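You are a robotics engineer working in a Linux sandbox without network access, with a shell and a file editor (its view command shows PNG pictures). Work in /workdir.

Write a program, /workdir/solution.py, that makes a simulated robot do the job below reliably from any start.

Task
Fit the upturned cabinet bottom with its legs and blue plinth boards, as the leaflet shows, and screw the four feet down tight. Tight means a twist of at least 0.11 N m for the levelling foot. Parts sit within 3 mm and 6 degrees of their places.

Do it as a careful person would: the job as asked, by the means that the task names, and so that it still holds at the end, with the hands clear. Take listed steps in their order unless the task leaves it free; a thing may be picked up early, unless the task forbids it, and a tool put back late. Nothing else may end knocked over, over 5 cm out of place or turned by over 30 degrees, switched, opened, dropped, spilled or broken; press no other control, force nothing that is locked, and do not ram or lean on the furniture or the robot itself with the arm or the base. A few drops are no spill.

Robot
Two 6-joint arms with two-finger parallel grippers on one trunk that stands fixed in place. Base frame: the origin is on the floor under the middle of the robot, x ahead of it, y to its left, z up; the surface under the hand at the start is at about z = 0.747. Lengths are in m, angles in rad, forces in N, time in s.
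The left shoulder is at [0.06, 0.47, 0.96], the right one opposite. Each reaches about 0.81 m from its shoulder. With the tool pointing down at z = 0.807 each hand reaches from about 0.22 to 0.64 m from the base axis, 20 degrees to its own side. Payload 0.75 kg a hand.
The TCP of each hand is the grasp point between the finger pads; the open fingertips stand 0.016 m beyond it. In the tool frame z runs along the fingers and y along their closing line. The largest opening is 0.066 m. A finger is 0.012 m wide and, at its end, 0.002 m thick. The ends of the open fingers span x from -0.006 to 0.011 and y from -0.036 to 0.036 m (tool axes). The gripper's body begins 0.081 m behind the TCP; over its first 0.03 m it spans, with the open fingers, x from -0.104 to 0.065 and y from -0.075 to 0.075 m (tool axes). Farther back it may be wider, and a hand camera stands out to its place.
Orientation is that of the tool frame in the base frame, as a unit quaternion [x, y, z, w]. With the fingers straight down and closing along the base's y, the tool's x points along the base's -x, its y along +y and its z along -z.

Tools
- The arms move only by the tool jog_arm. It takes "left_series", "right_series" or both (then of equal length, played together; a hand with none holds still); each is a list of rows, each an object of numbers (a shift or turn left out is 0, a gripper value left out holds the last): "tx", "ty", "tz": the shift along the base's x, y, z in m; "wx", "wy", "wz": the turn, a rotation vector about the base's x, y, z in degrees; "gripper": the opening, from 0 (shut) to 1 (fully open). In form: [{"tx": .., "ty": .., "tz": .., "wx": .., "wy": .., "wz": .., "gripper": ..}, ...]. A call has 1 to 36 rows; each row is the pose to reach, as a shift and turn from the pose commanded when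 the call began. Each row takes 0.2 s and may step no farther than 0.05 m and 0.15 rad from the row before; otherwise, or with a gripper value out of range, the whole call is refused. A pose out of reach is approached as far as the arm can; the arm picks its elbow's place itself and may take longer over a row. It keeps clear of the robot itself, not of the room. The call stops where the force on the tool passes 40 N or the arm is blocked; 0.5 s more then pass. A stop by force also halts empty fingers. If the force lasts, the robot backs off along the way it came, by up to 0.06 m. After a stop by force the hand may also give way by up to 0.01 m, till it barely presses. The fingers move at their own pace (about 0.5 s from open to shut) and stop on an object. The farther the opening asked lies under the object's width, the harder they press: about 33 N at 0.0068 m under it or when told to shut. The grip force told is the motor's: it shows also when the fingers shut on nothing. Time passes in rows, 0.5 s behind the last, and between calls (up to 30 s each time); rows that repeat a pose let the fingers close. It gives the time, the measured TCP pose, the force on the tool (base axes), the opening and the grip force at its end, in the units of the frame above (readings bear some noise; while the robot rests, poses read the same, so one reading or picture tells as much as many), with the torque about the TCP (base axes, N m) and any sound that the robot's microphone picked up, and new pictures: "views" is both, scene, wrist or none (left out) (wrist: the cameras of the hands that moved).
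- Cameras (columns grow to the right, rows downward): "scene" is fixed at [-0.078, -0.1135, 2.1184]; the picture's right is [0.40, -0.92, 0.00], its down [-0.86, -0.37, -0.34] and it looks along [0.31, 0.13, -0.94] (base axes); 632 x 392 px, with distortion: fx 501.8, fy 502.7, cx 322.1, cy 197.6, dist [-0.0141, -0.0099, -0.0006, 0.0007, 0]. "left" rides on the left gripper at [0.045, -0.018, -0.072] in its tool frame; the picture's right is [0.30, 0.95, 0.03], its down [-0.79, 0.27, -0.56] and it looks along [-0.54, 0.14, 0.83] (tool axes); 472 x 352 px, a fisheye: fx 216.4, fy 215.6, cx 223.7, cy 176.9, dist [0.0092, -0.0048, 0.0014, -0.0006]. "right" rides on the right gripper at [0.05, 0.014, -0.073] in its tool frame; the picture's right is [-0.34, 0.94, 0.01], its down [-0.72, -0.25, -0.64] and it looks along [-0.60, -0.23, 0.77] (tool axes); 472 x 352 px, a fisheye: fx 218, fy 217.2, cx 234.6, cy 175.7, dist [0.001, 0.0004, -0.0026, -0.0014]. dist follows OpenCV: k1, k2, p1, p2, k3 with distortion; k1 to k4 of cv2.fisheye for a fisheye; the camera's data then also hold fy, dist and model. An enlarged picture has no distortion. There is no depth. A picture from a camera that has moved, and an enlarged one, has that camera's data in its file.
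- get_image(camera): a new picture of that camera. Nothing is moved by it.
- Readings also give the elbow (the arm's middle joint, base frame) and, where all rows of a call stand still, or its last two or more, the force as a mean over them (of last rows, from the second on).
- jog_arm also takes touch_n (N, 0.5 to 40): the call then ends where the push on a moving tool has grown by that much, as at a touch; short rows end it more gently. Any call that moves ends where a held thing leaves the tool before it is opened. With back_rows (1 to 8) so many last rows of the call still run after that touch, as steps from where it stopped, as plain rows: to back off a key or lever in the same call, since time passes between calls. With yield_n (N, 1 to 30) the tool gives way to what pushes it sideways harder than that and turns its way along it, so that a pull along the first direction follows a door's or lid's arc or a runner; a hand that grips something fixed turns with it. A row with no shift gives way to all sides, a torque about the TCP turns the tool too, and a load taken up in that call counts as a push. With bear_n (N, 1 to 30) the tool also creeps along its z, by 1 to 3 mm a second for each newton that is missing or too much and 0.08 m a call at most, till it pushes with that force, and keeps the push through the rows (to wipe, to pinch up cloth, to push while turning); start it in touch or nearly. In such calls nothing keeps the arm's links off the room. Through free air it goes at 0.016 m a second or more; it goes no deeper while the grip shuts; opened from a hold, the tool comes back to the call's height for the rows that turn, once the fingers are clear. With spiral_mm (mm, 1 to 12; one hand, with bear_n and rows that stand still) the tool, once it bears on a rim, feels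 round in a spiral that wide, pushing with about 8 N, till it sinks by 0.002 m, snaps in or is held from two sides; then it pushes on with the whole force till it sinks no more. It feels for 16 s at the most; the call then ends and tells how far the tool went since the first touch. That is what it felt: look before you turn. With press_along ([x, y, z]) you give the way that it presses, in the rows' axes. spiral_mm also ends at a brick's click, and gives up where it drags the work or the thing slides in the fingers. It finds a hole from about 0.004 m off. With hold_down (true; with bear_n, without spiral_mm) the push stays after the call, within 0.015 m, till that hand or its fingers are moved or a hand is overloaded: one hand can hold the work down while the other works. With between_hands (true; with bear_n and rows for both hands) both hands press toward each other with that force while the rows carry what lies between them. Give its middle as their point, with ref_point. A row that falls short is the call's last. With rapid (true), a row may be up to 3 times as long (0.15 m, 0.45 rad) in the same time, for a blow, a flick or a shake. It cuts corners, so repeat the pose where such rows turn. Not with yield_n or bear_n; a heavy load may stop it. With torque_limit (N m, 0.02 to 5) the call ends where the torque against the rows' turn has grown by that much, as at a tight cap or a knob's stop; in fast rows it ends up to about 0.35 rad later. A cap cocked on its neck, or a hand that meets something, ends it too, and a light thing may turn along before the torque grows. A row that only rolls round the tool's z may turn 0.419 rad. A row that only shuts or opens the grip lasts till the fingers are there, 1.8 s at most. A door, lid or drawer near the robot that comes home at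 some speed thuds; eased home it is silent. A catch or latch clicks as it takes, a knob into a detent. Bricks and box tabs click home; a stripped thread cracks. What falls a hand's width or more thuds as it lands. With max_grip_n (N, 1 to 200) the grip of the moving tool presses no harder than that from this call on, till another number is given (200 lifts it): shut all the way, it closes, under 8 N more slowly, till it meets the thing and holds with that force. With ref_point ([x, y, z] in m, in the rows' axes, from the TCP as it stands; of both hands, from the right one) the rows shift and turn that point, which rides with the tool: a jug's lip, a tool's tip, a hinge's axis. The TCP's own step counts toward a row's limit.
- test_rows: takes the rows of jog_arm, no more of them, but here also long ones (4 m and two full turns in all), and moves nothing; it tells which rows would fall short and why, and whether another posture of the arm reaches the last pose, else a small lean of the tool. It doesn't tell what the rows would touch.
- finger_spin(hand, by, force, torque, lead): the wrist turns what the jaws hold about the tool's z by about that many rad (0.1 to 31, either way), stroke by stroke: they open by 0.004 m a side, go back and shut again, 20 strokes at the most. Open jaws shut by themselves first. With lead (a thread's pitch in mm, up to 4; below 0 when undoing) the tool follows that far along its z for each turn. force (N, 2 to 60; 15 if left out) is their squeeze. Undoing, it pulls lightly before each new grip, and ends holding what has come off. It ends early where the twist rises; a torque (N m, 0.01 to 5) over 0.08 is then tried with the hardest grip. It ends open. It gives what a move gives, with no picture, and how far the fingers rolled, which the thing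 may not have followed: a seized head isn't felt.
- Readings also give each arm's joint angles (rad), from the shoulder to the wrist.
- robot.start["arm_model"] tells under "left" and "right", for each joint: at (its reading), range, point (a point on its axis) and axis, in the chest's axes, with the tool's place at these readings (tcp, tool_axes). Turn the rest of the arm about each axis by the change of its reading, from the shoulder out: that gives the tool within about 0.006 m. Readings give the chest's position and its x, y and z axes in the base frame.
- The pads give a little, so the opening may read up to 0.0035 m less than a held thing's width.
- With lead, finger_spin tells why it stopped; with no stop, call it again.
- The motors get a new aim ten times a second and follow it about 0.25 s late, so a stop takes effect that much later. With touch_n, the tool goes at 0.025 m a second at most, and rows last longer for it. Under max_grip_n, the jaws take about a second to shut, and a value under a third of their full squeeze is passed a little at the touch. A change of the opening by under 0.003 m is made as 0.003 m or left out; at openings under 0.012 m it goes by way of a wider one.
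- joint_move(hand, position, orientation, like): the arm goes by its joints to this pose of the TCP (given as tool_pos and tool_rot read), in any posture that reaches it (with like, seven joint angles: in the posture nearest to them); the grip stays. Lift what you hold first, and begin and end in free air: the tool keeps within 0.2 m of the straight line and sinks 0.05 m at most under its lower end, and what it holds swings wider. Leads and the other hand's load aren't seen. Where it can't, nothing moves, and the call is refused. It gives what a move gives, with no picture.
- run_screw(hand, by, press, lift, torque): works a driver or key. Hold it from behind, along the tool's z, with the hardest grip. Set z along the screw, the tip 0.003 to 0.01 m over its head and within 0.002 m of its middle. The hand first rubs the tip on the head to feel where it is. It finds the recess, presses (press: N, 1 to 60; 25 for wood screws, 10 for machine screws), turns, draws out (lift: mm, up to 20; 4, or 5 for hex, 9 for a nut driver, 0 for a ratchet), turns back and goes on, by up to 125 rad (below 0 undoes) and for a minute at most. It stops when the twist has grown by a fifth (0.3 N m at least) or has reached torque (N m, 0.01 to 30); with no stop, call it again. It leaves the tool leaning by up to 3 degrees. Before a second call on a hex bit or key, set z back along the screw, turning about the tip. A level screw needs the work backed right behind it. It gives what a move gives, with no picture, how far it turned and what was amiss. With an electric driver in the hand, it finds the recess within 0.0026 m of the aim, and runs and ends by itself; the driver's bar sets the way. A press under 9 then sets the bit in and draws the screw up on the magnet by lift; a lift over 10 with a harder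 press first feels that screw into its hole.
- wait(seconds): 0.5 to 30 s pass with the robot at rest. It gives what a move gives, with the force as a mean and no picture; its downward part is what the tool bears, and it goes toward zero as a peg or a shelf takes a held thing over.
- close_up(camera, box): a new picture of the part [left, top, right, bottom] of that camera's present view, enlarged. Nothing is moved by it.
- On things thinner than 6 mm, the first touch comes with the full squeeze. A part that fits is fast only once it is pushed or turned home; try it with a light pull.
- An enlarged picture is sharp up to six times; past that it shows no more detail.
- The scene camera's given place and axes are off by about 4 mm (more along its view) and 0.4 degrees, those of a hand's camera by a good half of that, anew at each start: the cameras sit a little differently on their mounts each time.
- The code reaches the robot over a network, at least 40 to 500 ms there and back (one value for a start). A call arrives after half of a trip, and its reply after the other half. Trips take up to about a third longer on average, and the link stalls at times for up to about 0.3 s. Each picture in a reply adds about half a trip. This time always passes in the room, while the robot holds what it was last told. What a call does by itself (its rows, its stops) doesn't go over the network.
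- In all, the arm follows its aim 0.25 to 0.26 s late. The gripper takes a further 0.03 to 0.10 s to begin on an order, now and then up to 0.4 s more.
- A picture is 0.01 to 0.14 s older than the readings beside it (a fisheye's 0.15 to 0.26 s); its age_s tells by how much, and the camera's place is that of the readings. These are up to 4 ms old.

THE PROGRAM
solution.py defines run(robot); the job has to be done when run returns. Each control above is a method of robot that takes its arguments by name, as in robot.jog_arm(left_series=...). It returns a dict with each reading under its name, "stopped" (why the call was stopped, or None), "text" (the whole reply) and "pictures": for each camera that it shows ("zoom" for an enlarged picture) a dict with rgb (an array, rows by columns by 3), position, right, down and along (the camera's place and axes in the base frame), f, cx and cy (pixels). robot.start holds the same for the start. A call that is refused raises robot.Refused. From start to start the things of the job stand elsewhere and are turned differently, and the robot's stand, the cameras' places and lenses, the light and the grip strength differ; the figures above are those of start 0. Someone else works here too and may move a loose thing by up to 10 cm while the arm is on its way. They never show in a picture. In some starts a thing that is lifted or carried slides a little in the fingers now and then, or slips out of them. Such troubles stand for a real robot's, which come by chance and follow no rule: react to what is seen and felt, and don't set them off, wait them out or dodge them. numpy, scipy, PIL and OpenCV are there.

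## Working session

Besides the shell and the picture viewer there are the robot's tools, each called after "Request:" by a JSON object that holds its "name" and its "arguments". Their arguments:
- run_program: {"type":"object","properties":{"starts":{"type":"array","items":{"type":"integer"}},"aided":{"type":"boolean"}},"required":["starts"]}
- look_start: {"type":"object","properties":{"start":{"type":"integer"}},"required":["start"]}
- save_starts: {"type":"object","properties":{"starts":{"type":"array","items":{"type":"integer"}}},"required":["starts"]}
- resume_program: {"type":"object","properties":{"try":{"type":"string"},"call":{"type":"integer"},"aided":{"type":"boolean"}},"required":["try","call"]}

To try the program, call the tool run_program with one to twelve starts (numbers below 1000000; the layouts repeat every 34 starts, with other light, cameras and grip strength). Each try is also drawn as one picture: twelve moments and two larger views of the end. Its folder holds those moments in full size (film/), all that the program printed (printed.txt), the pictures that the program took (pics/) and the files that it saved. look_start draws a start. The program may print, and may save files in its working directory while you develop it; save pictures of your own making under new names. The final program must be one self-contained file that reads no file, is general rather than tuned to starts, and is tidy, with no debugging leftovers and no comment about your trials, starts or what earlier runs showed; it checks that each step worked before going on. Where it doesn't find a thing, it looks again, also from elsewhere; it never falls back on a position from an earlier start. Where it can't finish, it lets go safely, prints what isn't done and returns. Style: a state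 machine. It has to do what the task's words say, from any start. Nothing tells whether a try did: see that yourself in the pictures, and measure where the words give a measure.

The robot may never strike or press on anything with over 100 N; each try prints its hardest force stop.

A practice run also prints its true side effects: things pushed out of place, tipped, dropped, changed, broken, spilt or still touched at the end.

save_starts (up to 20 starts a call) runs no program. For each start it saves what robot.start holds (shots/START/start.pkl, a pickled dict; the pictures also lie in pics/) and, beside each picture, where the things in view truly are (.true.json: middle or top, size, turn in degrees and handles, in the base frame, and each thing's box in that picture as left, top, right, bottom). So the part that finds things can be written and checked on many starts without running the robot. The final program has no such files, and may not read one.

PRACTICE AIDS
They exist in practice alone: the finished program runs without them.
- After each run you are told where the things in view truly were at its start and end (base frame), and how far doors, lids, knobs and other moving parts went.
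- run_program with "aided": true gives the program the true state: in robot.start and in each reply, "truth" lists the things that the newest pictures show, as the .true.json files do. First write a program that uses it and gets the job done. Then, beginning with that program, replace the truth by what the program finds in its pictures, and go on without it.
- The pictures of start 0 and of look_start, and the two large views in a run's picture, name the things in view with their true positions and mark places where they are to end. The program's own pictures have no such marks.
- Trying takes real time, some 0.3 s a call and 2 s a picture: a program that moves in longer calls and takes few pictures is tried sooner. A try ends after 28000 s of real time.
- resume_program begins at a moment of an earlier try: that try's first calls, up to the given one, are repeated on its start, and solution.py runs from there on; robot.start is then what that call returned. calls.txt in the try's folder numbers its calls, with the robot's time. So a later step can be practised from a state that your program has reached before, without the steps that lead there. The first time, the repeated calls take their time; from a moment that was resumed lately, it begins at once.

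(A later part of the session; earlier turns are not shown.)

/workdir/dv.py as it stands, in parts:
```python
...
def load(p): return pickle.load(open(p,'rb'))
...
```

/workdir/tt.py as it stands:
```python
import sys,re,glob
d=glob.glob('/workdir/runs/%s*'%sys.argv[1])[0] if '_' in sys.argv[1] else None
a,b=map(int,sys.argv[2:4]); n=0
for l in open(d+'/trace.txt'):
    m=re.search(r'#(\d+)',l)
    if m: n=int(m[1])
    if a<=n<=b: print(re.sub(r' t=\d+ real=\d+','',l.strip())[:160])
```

```bash
cd /workdir; for d in runs/03[4-9]* runs/040*; do if [ -f $d/trace.txt ]; then echo $d; grep -h "TRUE" $d/trace.txt | head -5 | sed -e 's/,-\?[0-9]\.[0-9])/)/g' | cut -c10-200; fi; done
```

```text
runs/034_start35
runs/034_start48
flB(-0.1,0.5) nlB(-0.5,0.4) lsB(-0.6,0.1) rsB(0.0,1.9) flF(-0.3,0.3) frF(-0.1,1.1) nlF(0.6,-0.1) nrF(-0.2,-0.3)
flB(-0.6,0.5) nlB(0.1,-0.5) lsB(-0.1,0.1) rsB(-0.4,0.9) flF(0.2,0.3) frF(-0.6,0.1) nlF(0.1,-0.1) nrF(0.3,-0.3)
flB(0.3,0.2) nlB(-0.3,1.3) lsB(0.8,-1.0) rsB(0.2,0.5) flF(1.1,0.1) frF(0.2,-0.3) nlF(-0.1,-0.2) nrF(-0.2,6.4)t5
flB(0.4,-0.1) nlB(-0.4,-0.9)t1 lsB(0.0,-1.9) rsB(0.0,0.9) flF(0.3,0.0) frF(0.1,0.2) nlF(-0.1,-0.2) nrF(-0.3,-0.0)
flB(0.4,-0.1) nlB(-0.4,-0.9)t1 lsB(0.0,-1.9) rsB(0.0,0.9) flF(0.3,0.0) frF(0.1,0.2) nlF(-0.1,-0.2) nrF(-0.3,-0.0)
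runs/034_start56
flB(0.7,1.2) nlB(-0.2,-1.1) lsB(-0.4,0.6) rsB(0.6,0.5) flF(0.2,0.3) frF(0.2,0.6) nlF(-0.7,-0.7) nrF(-0.7,-0.4)
flB(0.1,-0.8) nlB(0.0,0.3) lsB(-0.7,1.3) rsB(0.0,1.2) flF(0.3,-4.4)t4 frF(0.1,0.5) nlF(-0.2,0.0) nrF(-0.2,-0.3)
flB(0.2,-1.0)t1 nlB(-0.2,1.0)t1 lsB(-0.6,0.3) rsB(0.3,0.7) flF(0.1,-3.4)t3 frF(0.4,0.1) nlF(-0.4,-0.1) nrF(-0.1,3.4)t3
flB(0.2,-0.6) nlB(-0.6,-1.6) lsB(-0.4,-3.3) rsB(0.2,0.1) flF(0.2,-2.9)t3 frF(0.1,0.5) nlF(-1.0,-4.9)t4 nrF(-0.4,-0.2)
flB(0.2,-0.6) nlB(-0.6,-1.6) lsB(-0.4,-3.3) rsB(0.2,0.1) flF(0.2,-2.9)t3 frF(0.1,0.5) nlF(-1.0,-4.9)t4 nrF(-0.4,-0.2)
runs/034_start58
flB(0.1,0.9) nlB(0.5,0.1) lsB(0.4,0.2) rsB(0.4,2.8) flF(-0.4,0.3) frF(0.2,3.1)t2 nlF(0.6,-0.1) nrF(-0.0,0.7)
flB(0.3,0.0)t2 nlB(0.7,0.4) lsB(0.8,0.5) rsB(0.4,1.9) flF(-0.0,-0.4) frF(0.1,0.2) nlF(-0.1,0.4) nrF(0.1,0.9)
flB(0.3,-0.0)t2 nlB(0.3,1.0) lsB(0.1,-0.2) rsB(0.5,1.2) flF(-0.4,-0.2) frF(0.3,-0.3) nlF(0.2,0.2) nrF(0.2,3.2)t3
flB(0.1,-0.8)t1 nlB(0.3,-0.7) lsB(0.0,-2.3) rsB(0.3,0.7) flF(-0.4,-0.2) frF(0.1,0.2) nlF(0.3,-0.7)t1 nrF(-0.1,-0.3)
flB(0.1,-0.8)t1 nlB(0.3,-0.7) lsB(0.0,-2.3) rsB(0.3,0.7) flF(-0.4,-0.2) frF(0.1,0.2) nlF(0.3,-0.7)t1 nrF(-0.1,-0.3)
runs/036_start102
flB(-0.0,-0.6) nlB(-0.5,0.5) lsB(-0.1,0.0) rsB(0.9,-1.9) flF(0.2,0.3) frF(-0.3,-0.9) nlF(-0.0,-0.2) nrF(0.1,0.8)
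flB(-0.0,0.2) nlB(-0.7,1.2) lsB(-0.2,0.0) rsB(0.6,0.5) flF(0.4,-0.7) frF(-0.2,-0.3) nlF(-0.2,-0.3) nrF(-0.4,4.2)t3
flB(-0.0,0.2) nlB(0.3,1.3) lsB(-0.2,0.0) rsB(0.6,0.5) flF(0.4,-0.7) frF(-0.2,-0.3) nlF(-0.2,-0.3) nrF(0.5,4.4)t3
flB(-0.7,-0.8) nlB(-0.1,-0.9) lsB(0.1,-2.1) rsB(0.7,-2.3) flF(0.4,-0.7) frF(0.3,-1.0) nlF(0.1,-1.5)t1 nrF(0.7,0.4)
flB(-0.7,-0.8) nlB(-0.1,-0.9) lsB(0.1,-2.1) rsB(0.7,-2.3) flF(0.4,-0.7) frF(0.3,-1.0) nlF(0.1,-1.5)t1 nrF(0.7,0.4)
runs/036_start103
runs/036_start112
flB(0.4,1.8) nlB(-0.4,1.7) lsB(0.7,1.5) rsB(0.3,3.1) flF(-0.1,-0.1) frF(-0.1,5.3)t4 nlF(0.1,1.2)t1 nrF(0.1,3.6)t3
flB(-0.8,0.1) nlB(-0.2,1.9) lsB(0.5,1.4) rsB(0.5,3.6) flF(-0.3,-1.0) frF(-0.1,0.8) nlF(0.1,0.2) nrF(0.3,3.0)t2
flB(-0.5,-0.4) nlB(-0.5,1.4)t1 lsB(0.5,0.5) rsB(0.5,2.5) flF(-0.1,-3.1)t3 frF(0.1,-0.1) nlF(-0.1,0.1) nrF(0.1,2.1)t2
flB(-0.5,-1.4) nlB(-0.5,-0.6)t1 lsB(0.5,-1.5) rsB(0.5,0.5) flF(-0.1,-6.2)t5 frF(0.1,-0.1) nlF(-0.1,-1.9)t2 nrF(0.1,0.1)
flB(-0.5,-1.4) nlB(-0.5,-0.6)t1 lsB(0.5,-1.5) rsB(0.5,0.5) flF(-0.1,-6.2)t5 frF(0.1,-0.1) nlF(-0.1,-1.9)t2 nrF(0.1,0.1)
runs/036_start70
flB(0.3,1.0)t1 nlB(-0.6,0.4) lsB(0.1,0.4) rsB(0.4,2.2) flF(0.2,0.3) frF(0.8,2.1)t1 nlF(0.9,-0.3) nrF(0.7,0.4)
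flB(-0.3,-0.1)t1 nlB(-0.8,0.4) lsB(-0.0,1.0) rsB(0.5,1.6) flF(-0.3,-1.5)t2 frF(0.2,0.6) nlF(-0.3,-0.1) nrF(0.6,-0.0)
flB(0.1,-1.3) nlB(-0.0,0.8) lsB(0.7,0.5) rsB(-1.0,1.0) flF(0.4,-2.3)t2 frF(0.0,0.1) nlF(-0.1,0.3) nrF(-0.5,2.8)t2
flB(-0.0,-2.2) nlB(0.2,-1.3) lsB(0.6,-1.8) rsB(-0.8,0.2) flF(-0.2,-6.6)t5 frF(-0.1,0.3) nlF(-0.3,-0.9)t1 nrF(0.1,-0.1)
flB(-0.0,-2.2) nlB(0.2,-1.3) lsB(0.6,-1.8) rsB(-0.8,0.2) flF(-0.2,-6.6)t5 frF(-0.1,0.3) nlF(-0.3,-0.9)t1 nrF(0.1,-0.1)
runs/037_start117
flB(-0.4,1.0) nlB(0.2,2.0) lsB(-0.7,2.4) rsB(0.4,2.6) flF(0.1,0.1) frF(-0.1,1.1) nlF(-1.1,1.8)t1 nrF(-0.2,1.9)t1
flB(-0.3,-1.0)t1 nlB(0.3,1.0) lsB(-0.7,2.4) rsB(-0.6,2.5) flF(-0.7,-3.0)t2 frF(-0.0,0.1) nlF(-0.1,0.9)t1 nrF(-0.1,0.9)t1
flB(-0.0,-0.1)t1 nlB(0.5,0.1)t1 lsB(0.0,-0.4) rsB(0.3,2.5) flF(-0.3,-2.0)t1 frF(0.1,-0.1) nlF(0.4,0.1) nrF(-0.1,0.9)
flB(-0.3,-1.0) nlB(0.0,-1.6) lsB(-0.1,-2.9) rsB(-0.2,0.3) flF(-0.5,-2.6)t2 frF(-0.4,-0.1) nlF(-0.8,-4.5)t4 nrF(-0.8,-0.0)
flB(-0.3,-1.0) nlB(0.0,-1.6) lsB(-0.1,-2.9) rsB(-0.2,0.3) flF(-0.5,-2.6)t2 frF(-0.4,-0.1) nlF(-0.8,-4.5)t4 nrF(-0.8,-0.0)
runs/037_start43
flB(-0.9,0.9) nlB(-0.4,0.3) lsB(-1.0,0.2) rsB(-0.3,1.1) flF(-0.2,-0.0) frF(-0.4,1.1) nlF(0.1,-0.1) nrF(-0.5,-0.9)
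flB(-0.2,-0.7)t1 nlB(-0.5,-0.2) lsB(-0.9,0.7) rsB(-0.2,1.6) flF(-0.0,-4.7)t3 frF(0.5,0.5) nlF(0.2,0.4) nrF(-0.4,-0.4)
flB(-1.1,-0.7)t1 nlB(-0.5,0.5)t2 lsB(-0.2,-0.4) rsB(-0.2,1.0) flF(-0.8,-3.5)t3 frF(0.6,0.0) nlF(-0.0,0.4) nrF(-0.3,0.1)
flB(-0.8,-1.3) nlB(-0.4,-0.0) lsB(-0.4,-2.8) rsB(-0.2,-0.7) flF(-0.4,-3.0)t3 frF(1.0,0.4) nlF(0.1,-0.1) nrF(-0.2,-0.5)
flB(-0.8,-1.3) nlB(-0.4,-0.0) lsB(-0.4,-2.8) rsB(-0.2,-0.7) flF(-0.4,-3.0)t3 frF(1.0,0.4) nlF(0.1,-0.1) nrF(-0.2,-0.5)
runs/037_start45
flB(-0.4,1.7) nlB(-0.2,-0.2) lsB(0.2,-0.2) rsB(0.1,2.7) flF(0.2,-0.2) frF(0.2,2.7)t2 nlF(0.0,-0.1) nrF(-0.8,0.7)
flB(0.4,-0.6)t1 nlB(0.6,0.7) lsB(0.4,1.4) rsB(0.3,1.7) flF(0.0,-2.0)t2 frF(-0.1,-0.2) nlF(0.1,0.2) nrF(0.2,0.0)
flB(-0.4,-1.5) nlB(1.0,0.6) lsB(0.6,-0.8) rsB(0.8,1.9) flF(0.2,-4.0)t3 frF(0.3,0.1) nlF(0.2,-0.0) nrF(-0.3,-0.0)
flB(-0.4,-2.0) nlB(-0.4,-0.6) lsB(-0.1,-1.7) rsB(-0.8,1.1) flF(-0.3,-6.2)t5 frF(-0.1,0.3) nlF(0.2,-0.8)t1 nrF(-1.0,-0.5)
flB(-0.4,-2.0) nlB(-0.4,-0.6) lsB(-0.1,-1.7) rsB(-0.8,1.1) flF(-0.3,-6.2)t5 frF(-0.1,0.3) nlF(0.2,-0.8)t1 nrF(-1.0,-0.5)
runs/037_start47
flB(0.5,1.5) nlB(0.2,0.7) lsB(-0.1,-0.0) rsB(0.7,2.2) flF(0.3,-0.0) frF(0.2,0.3) nlF(0.8,-0.1) nrF(-0.3,0.0)
flB(-0.4,-0.4)t1 nlB(0.3,0.9) lsB(-0.4,0.9) rsB(-0.2,2.6) flF(-0.4,-3.1)t2 frF(-0.7,-0.4) nlF(-0.2,-0.3) nrF(-0.2,0.4)
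flB(0.6,-0.7)t1 nlB(-0.1,0.7) lsB(0.8,1.3) rsB(0.2,2.0) flF(0.7,-2.0)t2 frF(-0.0,-1.0) nlF(-0.3,-0.1) nrF(0.2,0.1)
flB(0.8,-1.3) nlB(0.2,-1.1) lsB(0.1,-1.7) rsB(0.6,0.2) flF(1.2,-5.7)t5 frF(-0.1,0.3) nlF(-0.1,-1.9)t2 nrF(-0.8,0.1)
flB(0.8,-1.3) nlB(0.2,-1.1) lsB(0.1,-1.7) rsB(0.6,0.2) flF(1.2,-5.7)t5 frF(-0.1,0.3) nlF(-0.1,-1.9)t2 nrF(-0.8,0.1)
runs/037_start55
flB(0.0,0.8) nlB(0.1,0.7) lsB(-0.8,1.0) rsB(-0.1,2.5) flF(-0.1,-0.1) frF(-0.1,2.3)t1 nlF(0.2,0.2) nrF(0.1,0.6)
flB(-0.9,-1.3)t1 nlB(0.4,0.8) lsB(-0.2,0.8) rsB(-0.1,2.7) flF(0.1,-4.3)t3 frF(-0.2,0.3) nlF(-0.3,0.2) nrF(0.2,0.8)
flB(-0.9,-0.3)t1 nlB(-0.0,1.4) lsB(0.0,0.0) rsB(0.1,2.0) flF(-0.2,-3.1)t3 frF(0.0,-0.1) nlF(-0.0,0.1) nrF(0.3,6.1)t4
flB(0.2,-0.7) nlB(-0.3,-0.8) lsB(0.1,-0.9) rsB(-0.2,0.4) flF(-0.1,-5.2)t5 frF(0.1,0.4) nlF(-0.1,-0.9)t1 nrF(-0.1,-0.3)
flB(0.2,-0.7) nlB(-0.3,-0.8) lsB(0.1,-0.9) rsB(-0.2,0.4) flF(-0.1,-5.2)t5 frF(0.1,0.4) nlF(-0.1,-0.9)t1 nrF(-0.1,-0.3)
runs/037_start67
flB(0.2,1.2) nlB(-0.5,-0.2) lsB(-0.1,0.7) rsB(0.4,2.4) flF(-0.1,-0.1) frF(0.5,2.0)t1 nlF(0.2,-0.8) nrF(0.1,0.1)
flB(0.6,-0.0)t1 nlB(-0.8,0.5) lsB(-0.0,0.8) rsB(0.4,1.9) flF(0.1,-0.2) frF(-0.1,0.3) nlF(0.2,-0.8) nrF(0.0,-0.3)
flB(0.6,-0.0)t1 nlB(0.2,0.7) lsB(0.2,-0.2) rsB(0.4,1.9) flF(0.1,-0.2) frF(-0.1,0.3) nlF(-0.0,0.2) nrF(-0.4,1.6)t1
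flB(0.6,-0.0)t1 nlB(-0.5,-0.5) lsB(0.2,-0.2) rsB(0.9,-0.1) flF(0.1,-0.2) frF(-0.1,0.3) nlF(-0.0,0.2) nrF(0.0,-0.3)
flB(0.6,-0.0)t1 nlB(-0.5,-0.5) lsB(0.2,-0.2) rsB(0.9,-0.1) flF(0.1,-0.2) frF(-0.1,0.3) nlF(-0.0,0.2) nrF(0.0,-0.3)
runs/037_start98
runs/037_start99
flB(-0.8,1.7) nlB(-0.8,0.7) lsB(-0.1,0.3) rsB(-0.1,3.9) flF(0.3,0.2) frF(0.0,5.5)t4 nlF(-0.0,-0.3) nrF(-0.5,4.0)t3
flB(-0.5,-1.8) nlB(-0.7,1.0) lsB(-0.3,0.8) rsB(0.1,3.3) flF(0.0,-5.3)t4 frF(0.2,-0.1) nlF(-1.1,0.3) nrF(-0.4,3.3)t3
flB(-0.1,-1.0) nlB(-0.4,1.1)t1 lsB(-0.0,-0.4) rsB(0.1,3.5) flF(-0.4,-4.4)t4 frF(0.2,-0.1) nlF(-0.6,0.2) nrF(-0.1,4.5)t3
flB(-0.5,-2.3) nlB(-0.1,-0.6) lsB(-0.1,-0.6) rsB(0.3,1.6) flF(-0.6,-4.2)t4 frF(-0.0,-2.0)t2 nlF(-0.4,0.0) nrF(-0.2,0.3)
flB(-0.5,-2.3) nlB(-0.1,-0.6) lsB(-0.1,-0.6) rsB(0.3,1.6) flF(-0.6,-4.2)t4 frF(-0.0,-2.0)t2 nlF(-0.4,0.0) nrF(-0.2,0.3)
runs/038_start47
flB(0.8,-1.3) nlB(0.2,-1.1) lsB(0.1,-1.7) rsB(0.6,0.2) flF(1.2,-5.7)t5 frF(-0.1,0.3) nlF(-0.1,-1.9)t2 nrF(-0.8,0.1)
flB(0.0,0.2) nlB(-0.1,0.3) lsB(0.1,1.5) rsB(0.7,0.2) flF(-0.3,-0.5) frF(-0.3,0.2) nlF(0.2,0.3) nrF(-0.6,-0.1)
flB(0.3,0.4) nlB(0.1,0.2) lsB(-0.0,1.6) rsB(1.3,0.1) flF(-0.2,-0.3) frF(0.2,0.3) nlF(-0.8,0.2) nrF(-0.2,-0.3)
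flB(0.3,0.4) nlB(0.1,0.2) lsB(-0.0,1.6) rsB(1.3,0.1) flF(-0.2,-0.3) frF(0.2,0.3) nlF(-0.8,0.2) nrF(-0.2,-0.3)
runs/040_start18
flB(0.3,0.8) nlB(-0.2,0.2) lsB(-0.0,1.0) rsB(0.3,1.0) flF(-0.1,0.4) frF(-0.4,0.2) nlF(0.5,0.8) nrF(-0.9,-0.3)
flB(-0.2,-1.4) nlB(-0.5,-0.0) lsB(-0.4,0.9) rsB(-0.8,1.7) flF(-0.2,-6.7)t6 frF(0.5,-0.2) nlF(0.1,0.6) nrF(-1.1,0.3)
flB(0.6,-0.9)t1 nlB(0.5,1.2) lsB(-1.1,0.4) rsB(0.2,1.2) flF(-0.5,-5.2)t4 frF(0.5,0.5) nlF(-0.4,-0.0) nrF(-0.5,4.8)t4
flB(0.3,-1.8) nlB(0.9,-0.8) lsB(-0.5,-1.6) rsB(-0.1,0.1) flF(0.2,-6.1)t5 frF(0.2,0.4) nlF(0.2,-1.0)t1 nrF(0.6,-0.5)
flB(0.3,-1.8) nlB(0.9,-0.8) lsB(-0.5,-1.6) rsB(-0.1,0.1) flF(0.2,-6.1)t5 frF(0.2,0.4) nlF(0.2,-1.0)t1 nrF(0.6,-0.5)
runs/040_start19
flB(0.5,0.7) nlB(0.7,0.7) lsB(-0.3,-0.3) rsB(0.5,1.8) flF(0.1,-0.2) frF(0.3,2.4)t2 nlF(1.0,0.0) nrF(-0.1,-0.3)
flB(0.2,-1.7) nlB(-0.4,0.2) lsB(-0.6,0.2) rsB(-0.2,1.4) flF(0.2,-5.6)t5 frF(0.2,-0.0) nlF(0.9,0.4) nrF(0.1,0.1)
flB(-0.6,-0.6)t1 nlB(-0.3,1.2)t1 lsB(-0.6,0.2) rsB(0.9,2.3) flF(0.3,-4.6)t4 frF(0.3,0.9) nlF(-0.1,0.5) nrF(0.7,5.0)t3
flB(-0.3,-1.2) nlB(0.5,-0.9) lsB(-0.0,-3.7) rsB(-0.8,0.8) flF(0.2,-4.9)t4 frF(0.1,0.2) nlF(-0.1,-4.2)t3 nrF(-0.3,-0.2)
flB(-0.3,-1.2) nlB(0.5,-0.9) lsB(-0.0,-3.7) rsB(-0.8,0.8) flF(0.2,-4.9)t4 frF(0.1,0.2) nlF(-0.1,-4.2)t3 nrF(-0.3,-0.2)
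runs/040_start23
runs/040_start50
flB(-0.3,0.9) nlB(-0.4,2.5) lsB(-3.5,-1.0) rsB(-4.0,1.0) flF(-0.3,-0.2) frF(0.6,0.4) nlF(-0.3,3.1)t2 nrF(0.4,6.8)t5
flB(1.0,-2.1) nlB(-1.1,3.6) lsB(-3.5,-0.3) rsB(-4.7,2.2) flF(0.4,-6.9)t6 frF(0.5,-1.2) nlF(-0.6,2.7)t2 nrF(-0.5,8.4)t7
flB(0.8,-1.4)t1 nlB(0.2,1.5) lsB(-3.1,-3.8) rsB(-4.8,1.2) flF(0.3,-5.4)t4 frF(1.2,-0.2) nlF(-0.2,0.3) nrF(-0.3,6.4)t5
flB(0.0,-1.7) nlB(0.1,-0.3) lsB(-4.2,-3.9) rsB(-4.5,-1.7) flF(-1.0,-4.1)t3 frF(0.0,-2.2)t2 nlF(0.1,0.2) nrF(0.2,0.0)
flB(0.0,-1.7) nlB(0.1,-0.3) lsB(-4.2,-3.9) rsB(-4.5,-1.7) flF(-1.0,-4.1)t3 frF(0.0,-2.2)t2 nlF(0.1,0.2) nrF(0.2,0.0)
```

```bash
cd /workdir; cat tmp/pp.py; python - <<'E'
import glob,os,json,numpy as np
fs=sorted(glob.glob('runs/039_start16/pics/*.json'),key=lambda f:int(os.path.basename(f).split('_')[0]))
o=[]
for f in fs:
    n=int(os.path.basename(f).split('_')[0])
    if 700<n<1100 and 'zoom' not in f:
        p=json.load(open(f)); o.append('%s(%d,%d,%d)'%(os.path.basename(f)[:-5],*(np.array(p['position'])*1e3)))
print(' '.join(o))
E
```

```text
import sys,glob
from PIL import Image,ImageDraw
run,cols,h=sys.argv[1],int(sys.argv[2]),int(sys.argv[3]); ims=[]
for n in sys.argv[4:]:
    im=Image.open(glob.glob('/workdir/runs/%s/pics/%03d_*.png'%(run,int(n)))[0]).convert('RGB'); im=im.resize((int(im.width*h/im.height),h),Image.LANCZOS); ImageDraw.Draw(im).text((4,4),n,fill=(255,0,0)); ims.append(im)
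w=max(i.width for i in ims); W=Image.new('RGB',(w*cols,h*((len(ims)-1)//cols+1)))
for i,im in enumerate(ims): W.paste(im,(i%cols*w,i//cols*h))
W.save('/workdir/tmp/m.png')
716_right(510,-21,957) 719_right(512,-23,977) 732_right(508,-24,950) 735_right(508,-25,970) 750_right(509,-23,950) 767_left(478,212,931) 770_left(500,190,932) 773_left(479,213,923) 791_left(582,139,991) 815_right(453,-4,920) 818_right(477,5,912) 821_right(453,-4,906) 848_left(454,4,960) 859_left(453,2,963) 873_left(453,7,958) 885_left(454,2,960) 908_right(346,-54,883) 930_left(471,212,966) 933_left(463,188,956) 936_left(471,218,949) 952_left(465,198,958) 955_left(473,223,947) 975_left(510,144,997) 995_right(529,-115,983) 997_right(485,-212,1023) 999_right(565,-292,988) 1008_right(421,17,976) 1011_right(390,16,967) 1014_right(419,17,957) 1040_left(402,-11,981) 1053_left(405,-8,977) 1066_left(407,-7,976) 1081_left(580,140,989) 1096_left(583,140,990)
```

```bash
cd /workdir; python tmp/pp.py 039_start16 3 400 933 936 952 955 975 953
```

```text
(no output)
```

View /workdir/tmp/m.png

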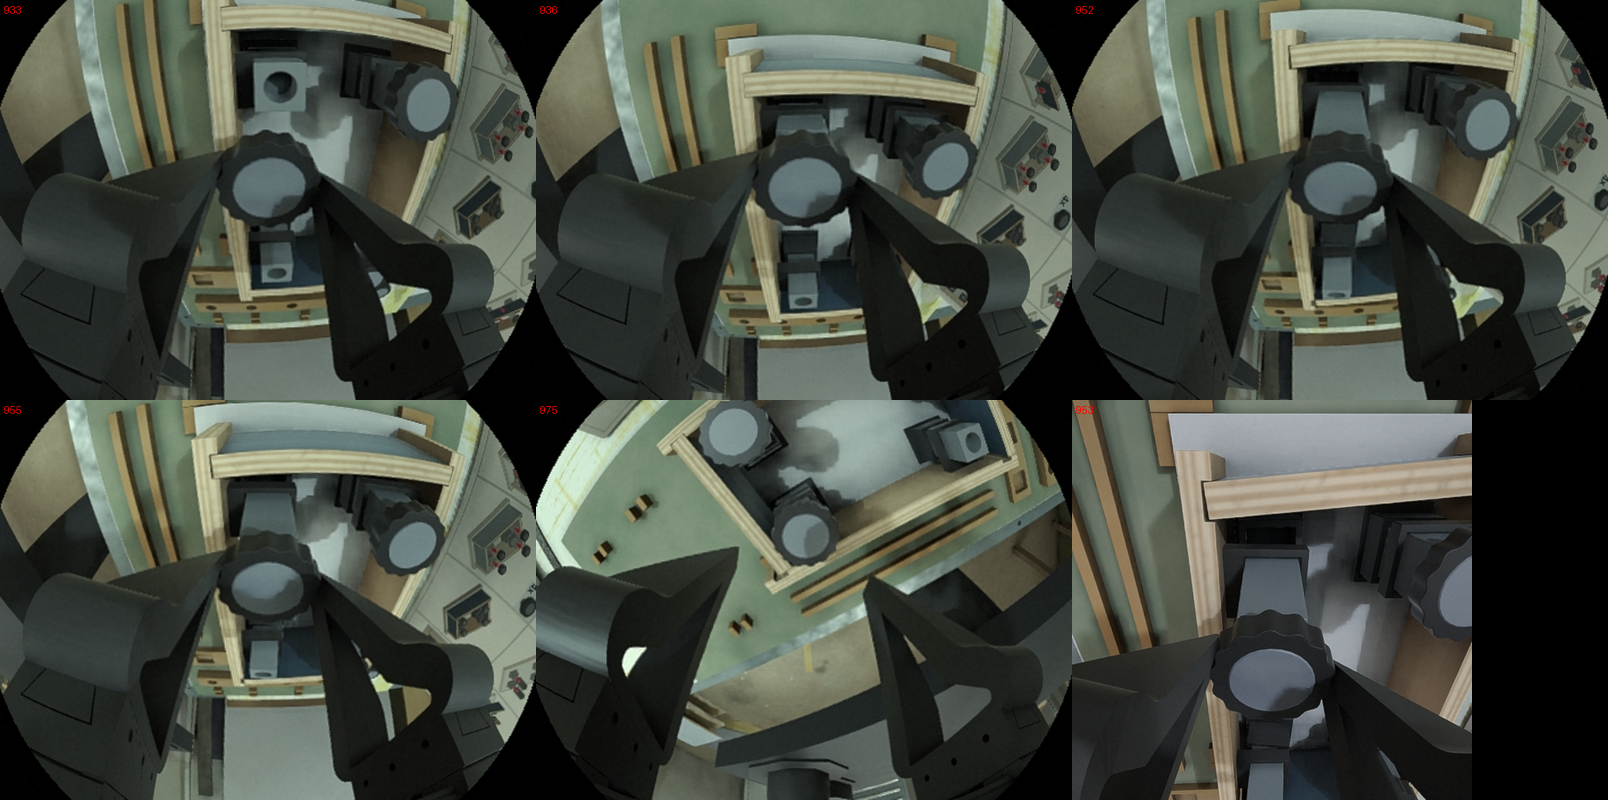

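```bash
cd /workdir; python tt.py 040_start50 556 810 | grep -v "see work" | cut -c1-130 | awk 'NR<=75'
```

```text
see short 0.92 234 [-0.2 -0.3 0.6 -0.2 -0.9 -0.1] #556
misfit [0.0 -0.1 1.8 -0.1 -0.9 -0.0] True
CHOOSE #556
APPROACH #556 right short board right cost 5.7 final True lean 30/30 at [391.5 -217.0 791.7]
see short 0.97 94 [-0.4 0.1 -0.1 -0.1 0.2 -0.1] #561
see short 0.94 94 [0.1 0.2 -0.0 -0.1 0.2 -0.0] #564
GRASP #564
grip 0.0 -> 10.3 F [-2.9 -2.0 3.0] [0.5 -0.1 -1.9 -0.1 0.0 0.0]
CARRY #566
see short 0.42 136 [-1.3 -0.7 -3.1 0.5 0.8 -0.2] #571
see short 0.77 150 [7.0 -0.2 -23.0 0.3 -1.4 -0.0] #571
ENTER #571
hover 74.0 [-1.8 0.1 70.3 0.6 0.3 -0.0] F [9.9 11.9 -0.9] #572
see short 0.78 138 [0.1 -0.1 -0.2 -0.1 -0.1 0.1] #574
see long 0.69 502 [0.2 0.3 0.0 0.0 -0.0 -0.1] #574
see long 0.67 96 [-0.2 0.4 0.0 -0.0 -0.0 0.2] #574
opening [0.3 -0.0 0.0 0.0 0.0 -0.1] pinch 0.2
hover 75.0 [0.3 0.1 74.5 -0.0 -0.3 -0.2] F [2.8 1.9 1.6] #578
press 4 to 66.0 [-0.3 0.7 64.0 0.3 0.1 0.3] F [-2.4 -1.8 0.2] load 0.0 #581
eased -1 0.9 [2.3 1.3 67.0 -0.3 -0.3 0.6] F [-9.1 -11.9 -2.4]
press 4 to 59.0 [2.0 1.4 68.7 0.2 -0.1 0.0] F [-7.5 -11.0 -0.2] load 4.7 #586
see short 0.78 140 [-0.0 -0.0 -0.0 0.0 0.4 -0.0] #588
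BACK_OUT #588
ENTER #590
hover 74.0 [1.1 0.4 73.5 0.1 -0.0 -0.0] F [6.5 9.5 -1.3] #591
see short 0.81 140 [0.2 -0.0 -0.1 -0.0 -0.2 0.1] #593
see long 0.72 468 [0.2 0.3 0.0 0.0 -0.1 -0.1] #593
see long 0.44 56 [-0.4 0.0 0.0 -0.0 -0.0 0.0] #593
opening [0.1 0.1 0.0 0.0 0.0 0.1] pinch 0.1
hover 75.0 [0.8 0.4 77.2 0.1 -0.2 -0.2] F [0.7 -0.3 2.6] #595
press 4 to 66.0 [-0.6 1.2 62.2 0.2 0.3 0.2] F [2.9 3.4 1.9] load 0.0 #598
eased 1 0.9 [2.4 2.4 66.4 -0.4 -0.1 0.1] F [-8.6 -12.1 -1.9]
press 4 to 59.0 [2.5 1.4 67.0 0.0 -0.3 0.3] F [-1.3 -1.9 1.1] load 4.5 #603
see short 0.81 138 [-0.2 -0.1 0.2 0.0 0.4 0.1] #605
BACK_OUT #605
ENTER #607
hover 74.0 [-0.3 1.5 68.7 0.3 0.4 0.0] F [9.0 11.6 -1.2] #608
see short 0.81 140 [0.0 0.0 0.0 0.0 -0.1 0.0] #610
see long 0.73 524 [0.1 -0.1 -0.0 -0.0 -0.1 -0.1] #610
see long 0.72 100 [-0.6 0.7 0.0 -0.0 -0.1 -0.1] #610
opening [0.3 0.5 0.0 0.0 0.0 -0.4] pinch -0.7
hover 75.0 [-0.2 0.7 76.1 -0.1 -0.2 -0.3] F [-8.7 -12.2 -1.2] #613
press 4 to 66.0 [-0.5 -0.3 64.7 0.1 0.1 0.1] F [8.8 14.0 -1.3] load 0.0 #616
eased -1 0.5 [3.1 -0.7 67.5 -0.4 -0.9 0.3] F [-8.6 -12.5 -1.1]
press 4 to 59.0 [2.6 2.1 57.8 0.1 -0.2 0.5] F [4.1 6.1 2.7] load 1.7 #623
see short 0.82 152 [4.9 -0.6 -0.4 -0.9 -8.1 0.2] #625
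BACK_OUT #625
ENTER #627
STOW #627
CARRY #627
see short 0.84 152 [0.1 0.1 0.5 -0.3 -0.1 -0.1] #631
SET_DOWN #631
hover 6.0 [-1.2 -0.9 5.4 -0.1 0.3 -0.1] F [1.9 0.3 3.4] #633
press 2 to -8.0 [-1.2 -0.1 2.9 0.1 0.3 -0.1] F [3.6 3.9 10.0] load 3.0 #635
RELEASE #635
grip 20.3 -> 20.3 F [1.4 3.1 -1.1]
CHOOSE #638
APPROACH #638 right short board right cost 5.3 final True lean 29/30 at [321.9 -161.6 792.2]
see short 0.93 94 [1.1 -1.0 -0.9 0.1 0.1 -0.4] #641
see short 0.75 125 [0.1 0.3 0.7 0.2 0.1 -0.1] #644
GRASP #644
grip 0.0 -> 10.3 F [-1.8 -0.7 3.2] [0.1 -0.1 -0.9 -0.0 -0.1 0.0]
CARRY #646
see short 0.43 140 [-3.4 -0.5 -4.5 0.3 0.8 -0.3] #651
see short 0.79 152 [5.1 -0.1 -19.8 0.1 -1.4 0.3] #651
ENTER #651
hover 74.0 [-2.9 -0.9 67.0 -0.4 0.7 0.1] F [4.6 5.0 7.6] #652
see short 0.85 148 [0.6 -0.2 0.0 -0.5 -1.2 -0.3] #654
see long 0.79 60 [-0.5 0.6 0.0 -0.0 -0.0 0.1] #654
see long 0.70 496 [0.2 -0.2 0.1 0.1 0.0 -0.0] #654
opening [0.2 0.2 0.0 -0.0 0.0 -0.4] pinch -0.6
hover 75.0 [0.3 -0.9 74.4 -0.1 0.1 -0.1] F [7.5 10.6 -1.0] #657
press 4 to 66.0 [1.3 -1.0 68.6 -0.3 -0.6 -0.3] F [1.7 1.9 1.3] load 4.2 #662
eased -1 0.5 [-0.1 -1.8 68.6 -0.5 -0.4 0.0] F [-8.2 -10.7 -1.0]
press 5 to 59.0 [-0.1 2.3 58.4 0.4 0.0 -0.0] F [-8.2 -9.9 0.3] load 4.8 #670
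```

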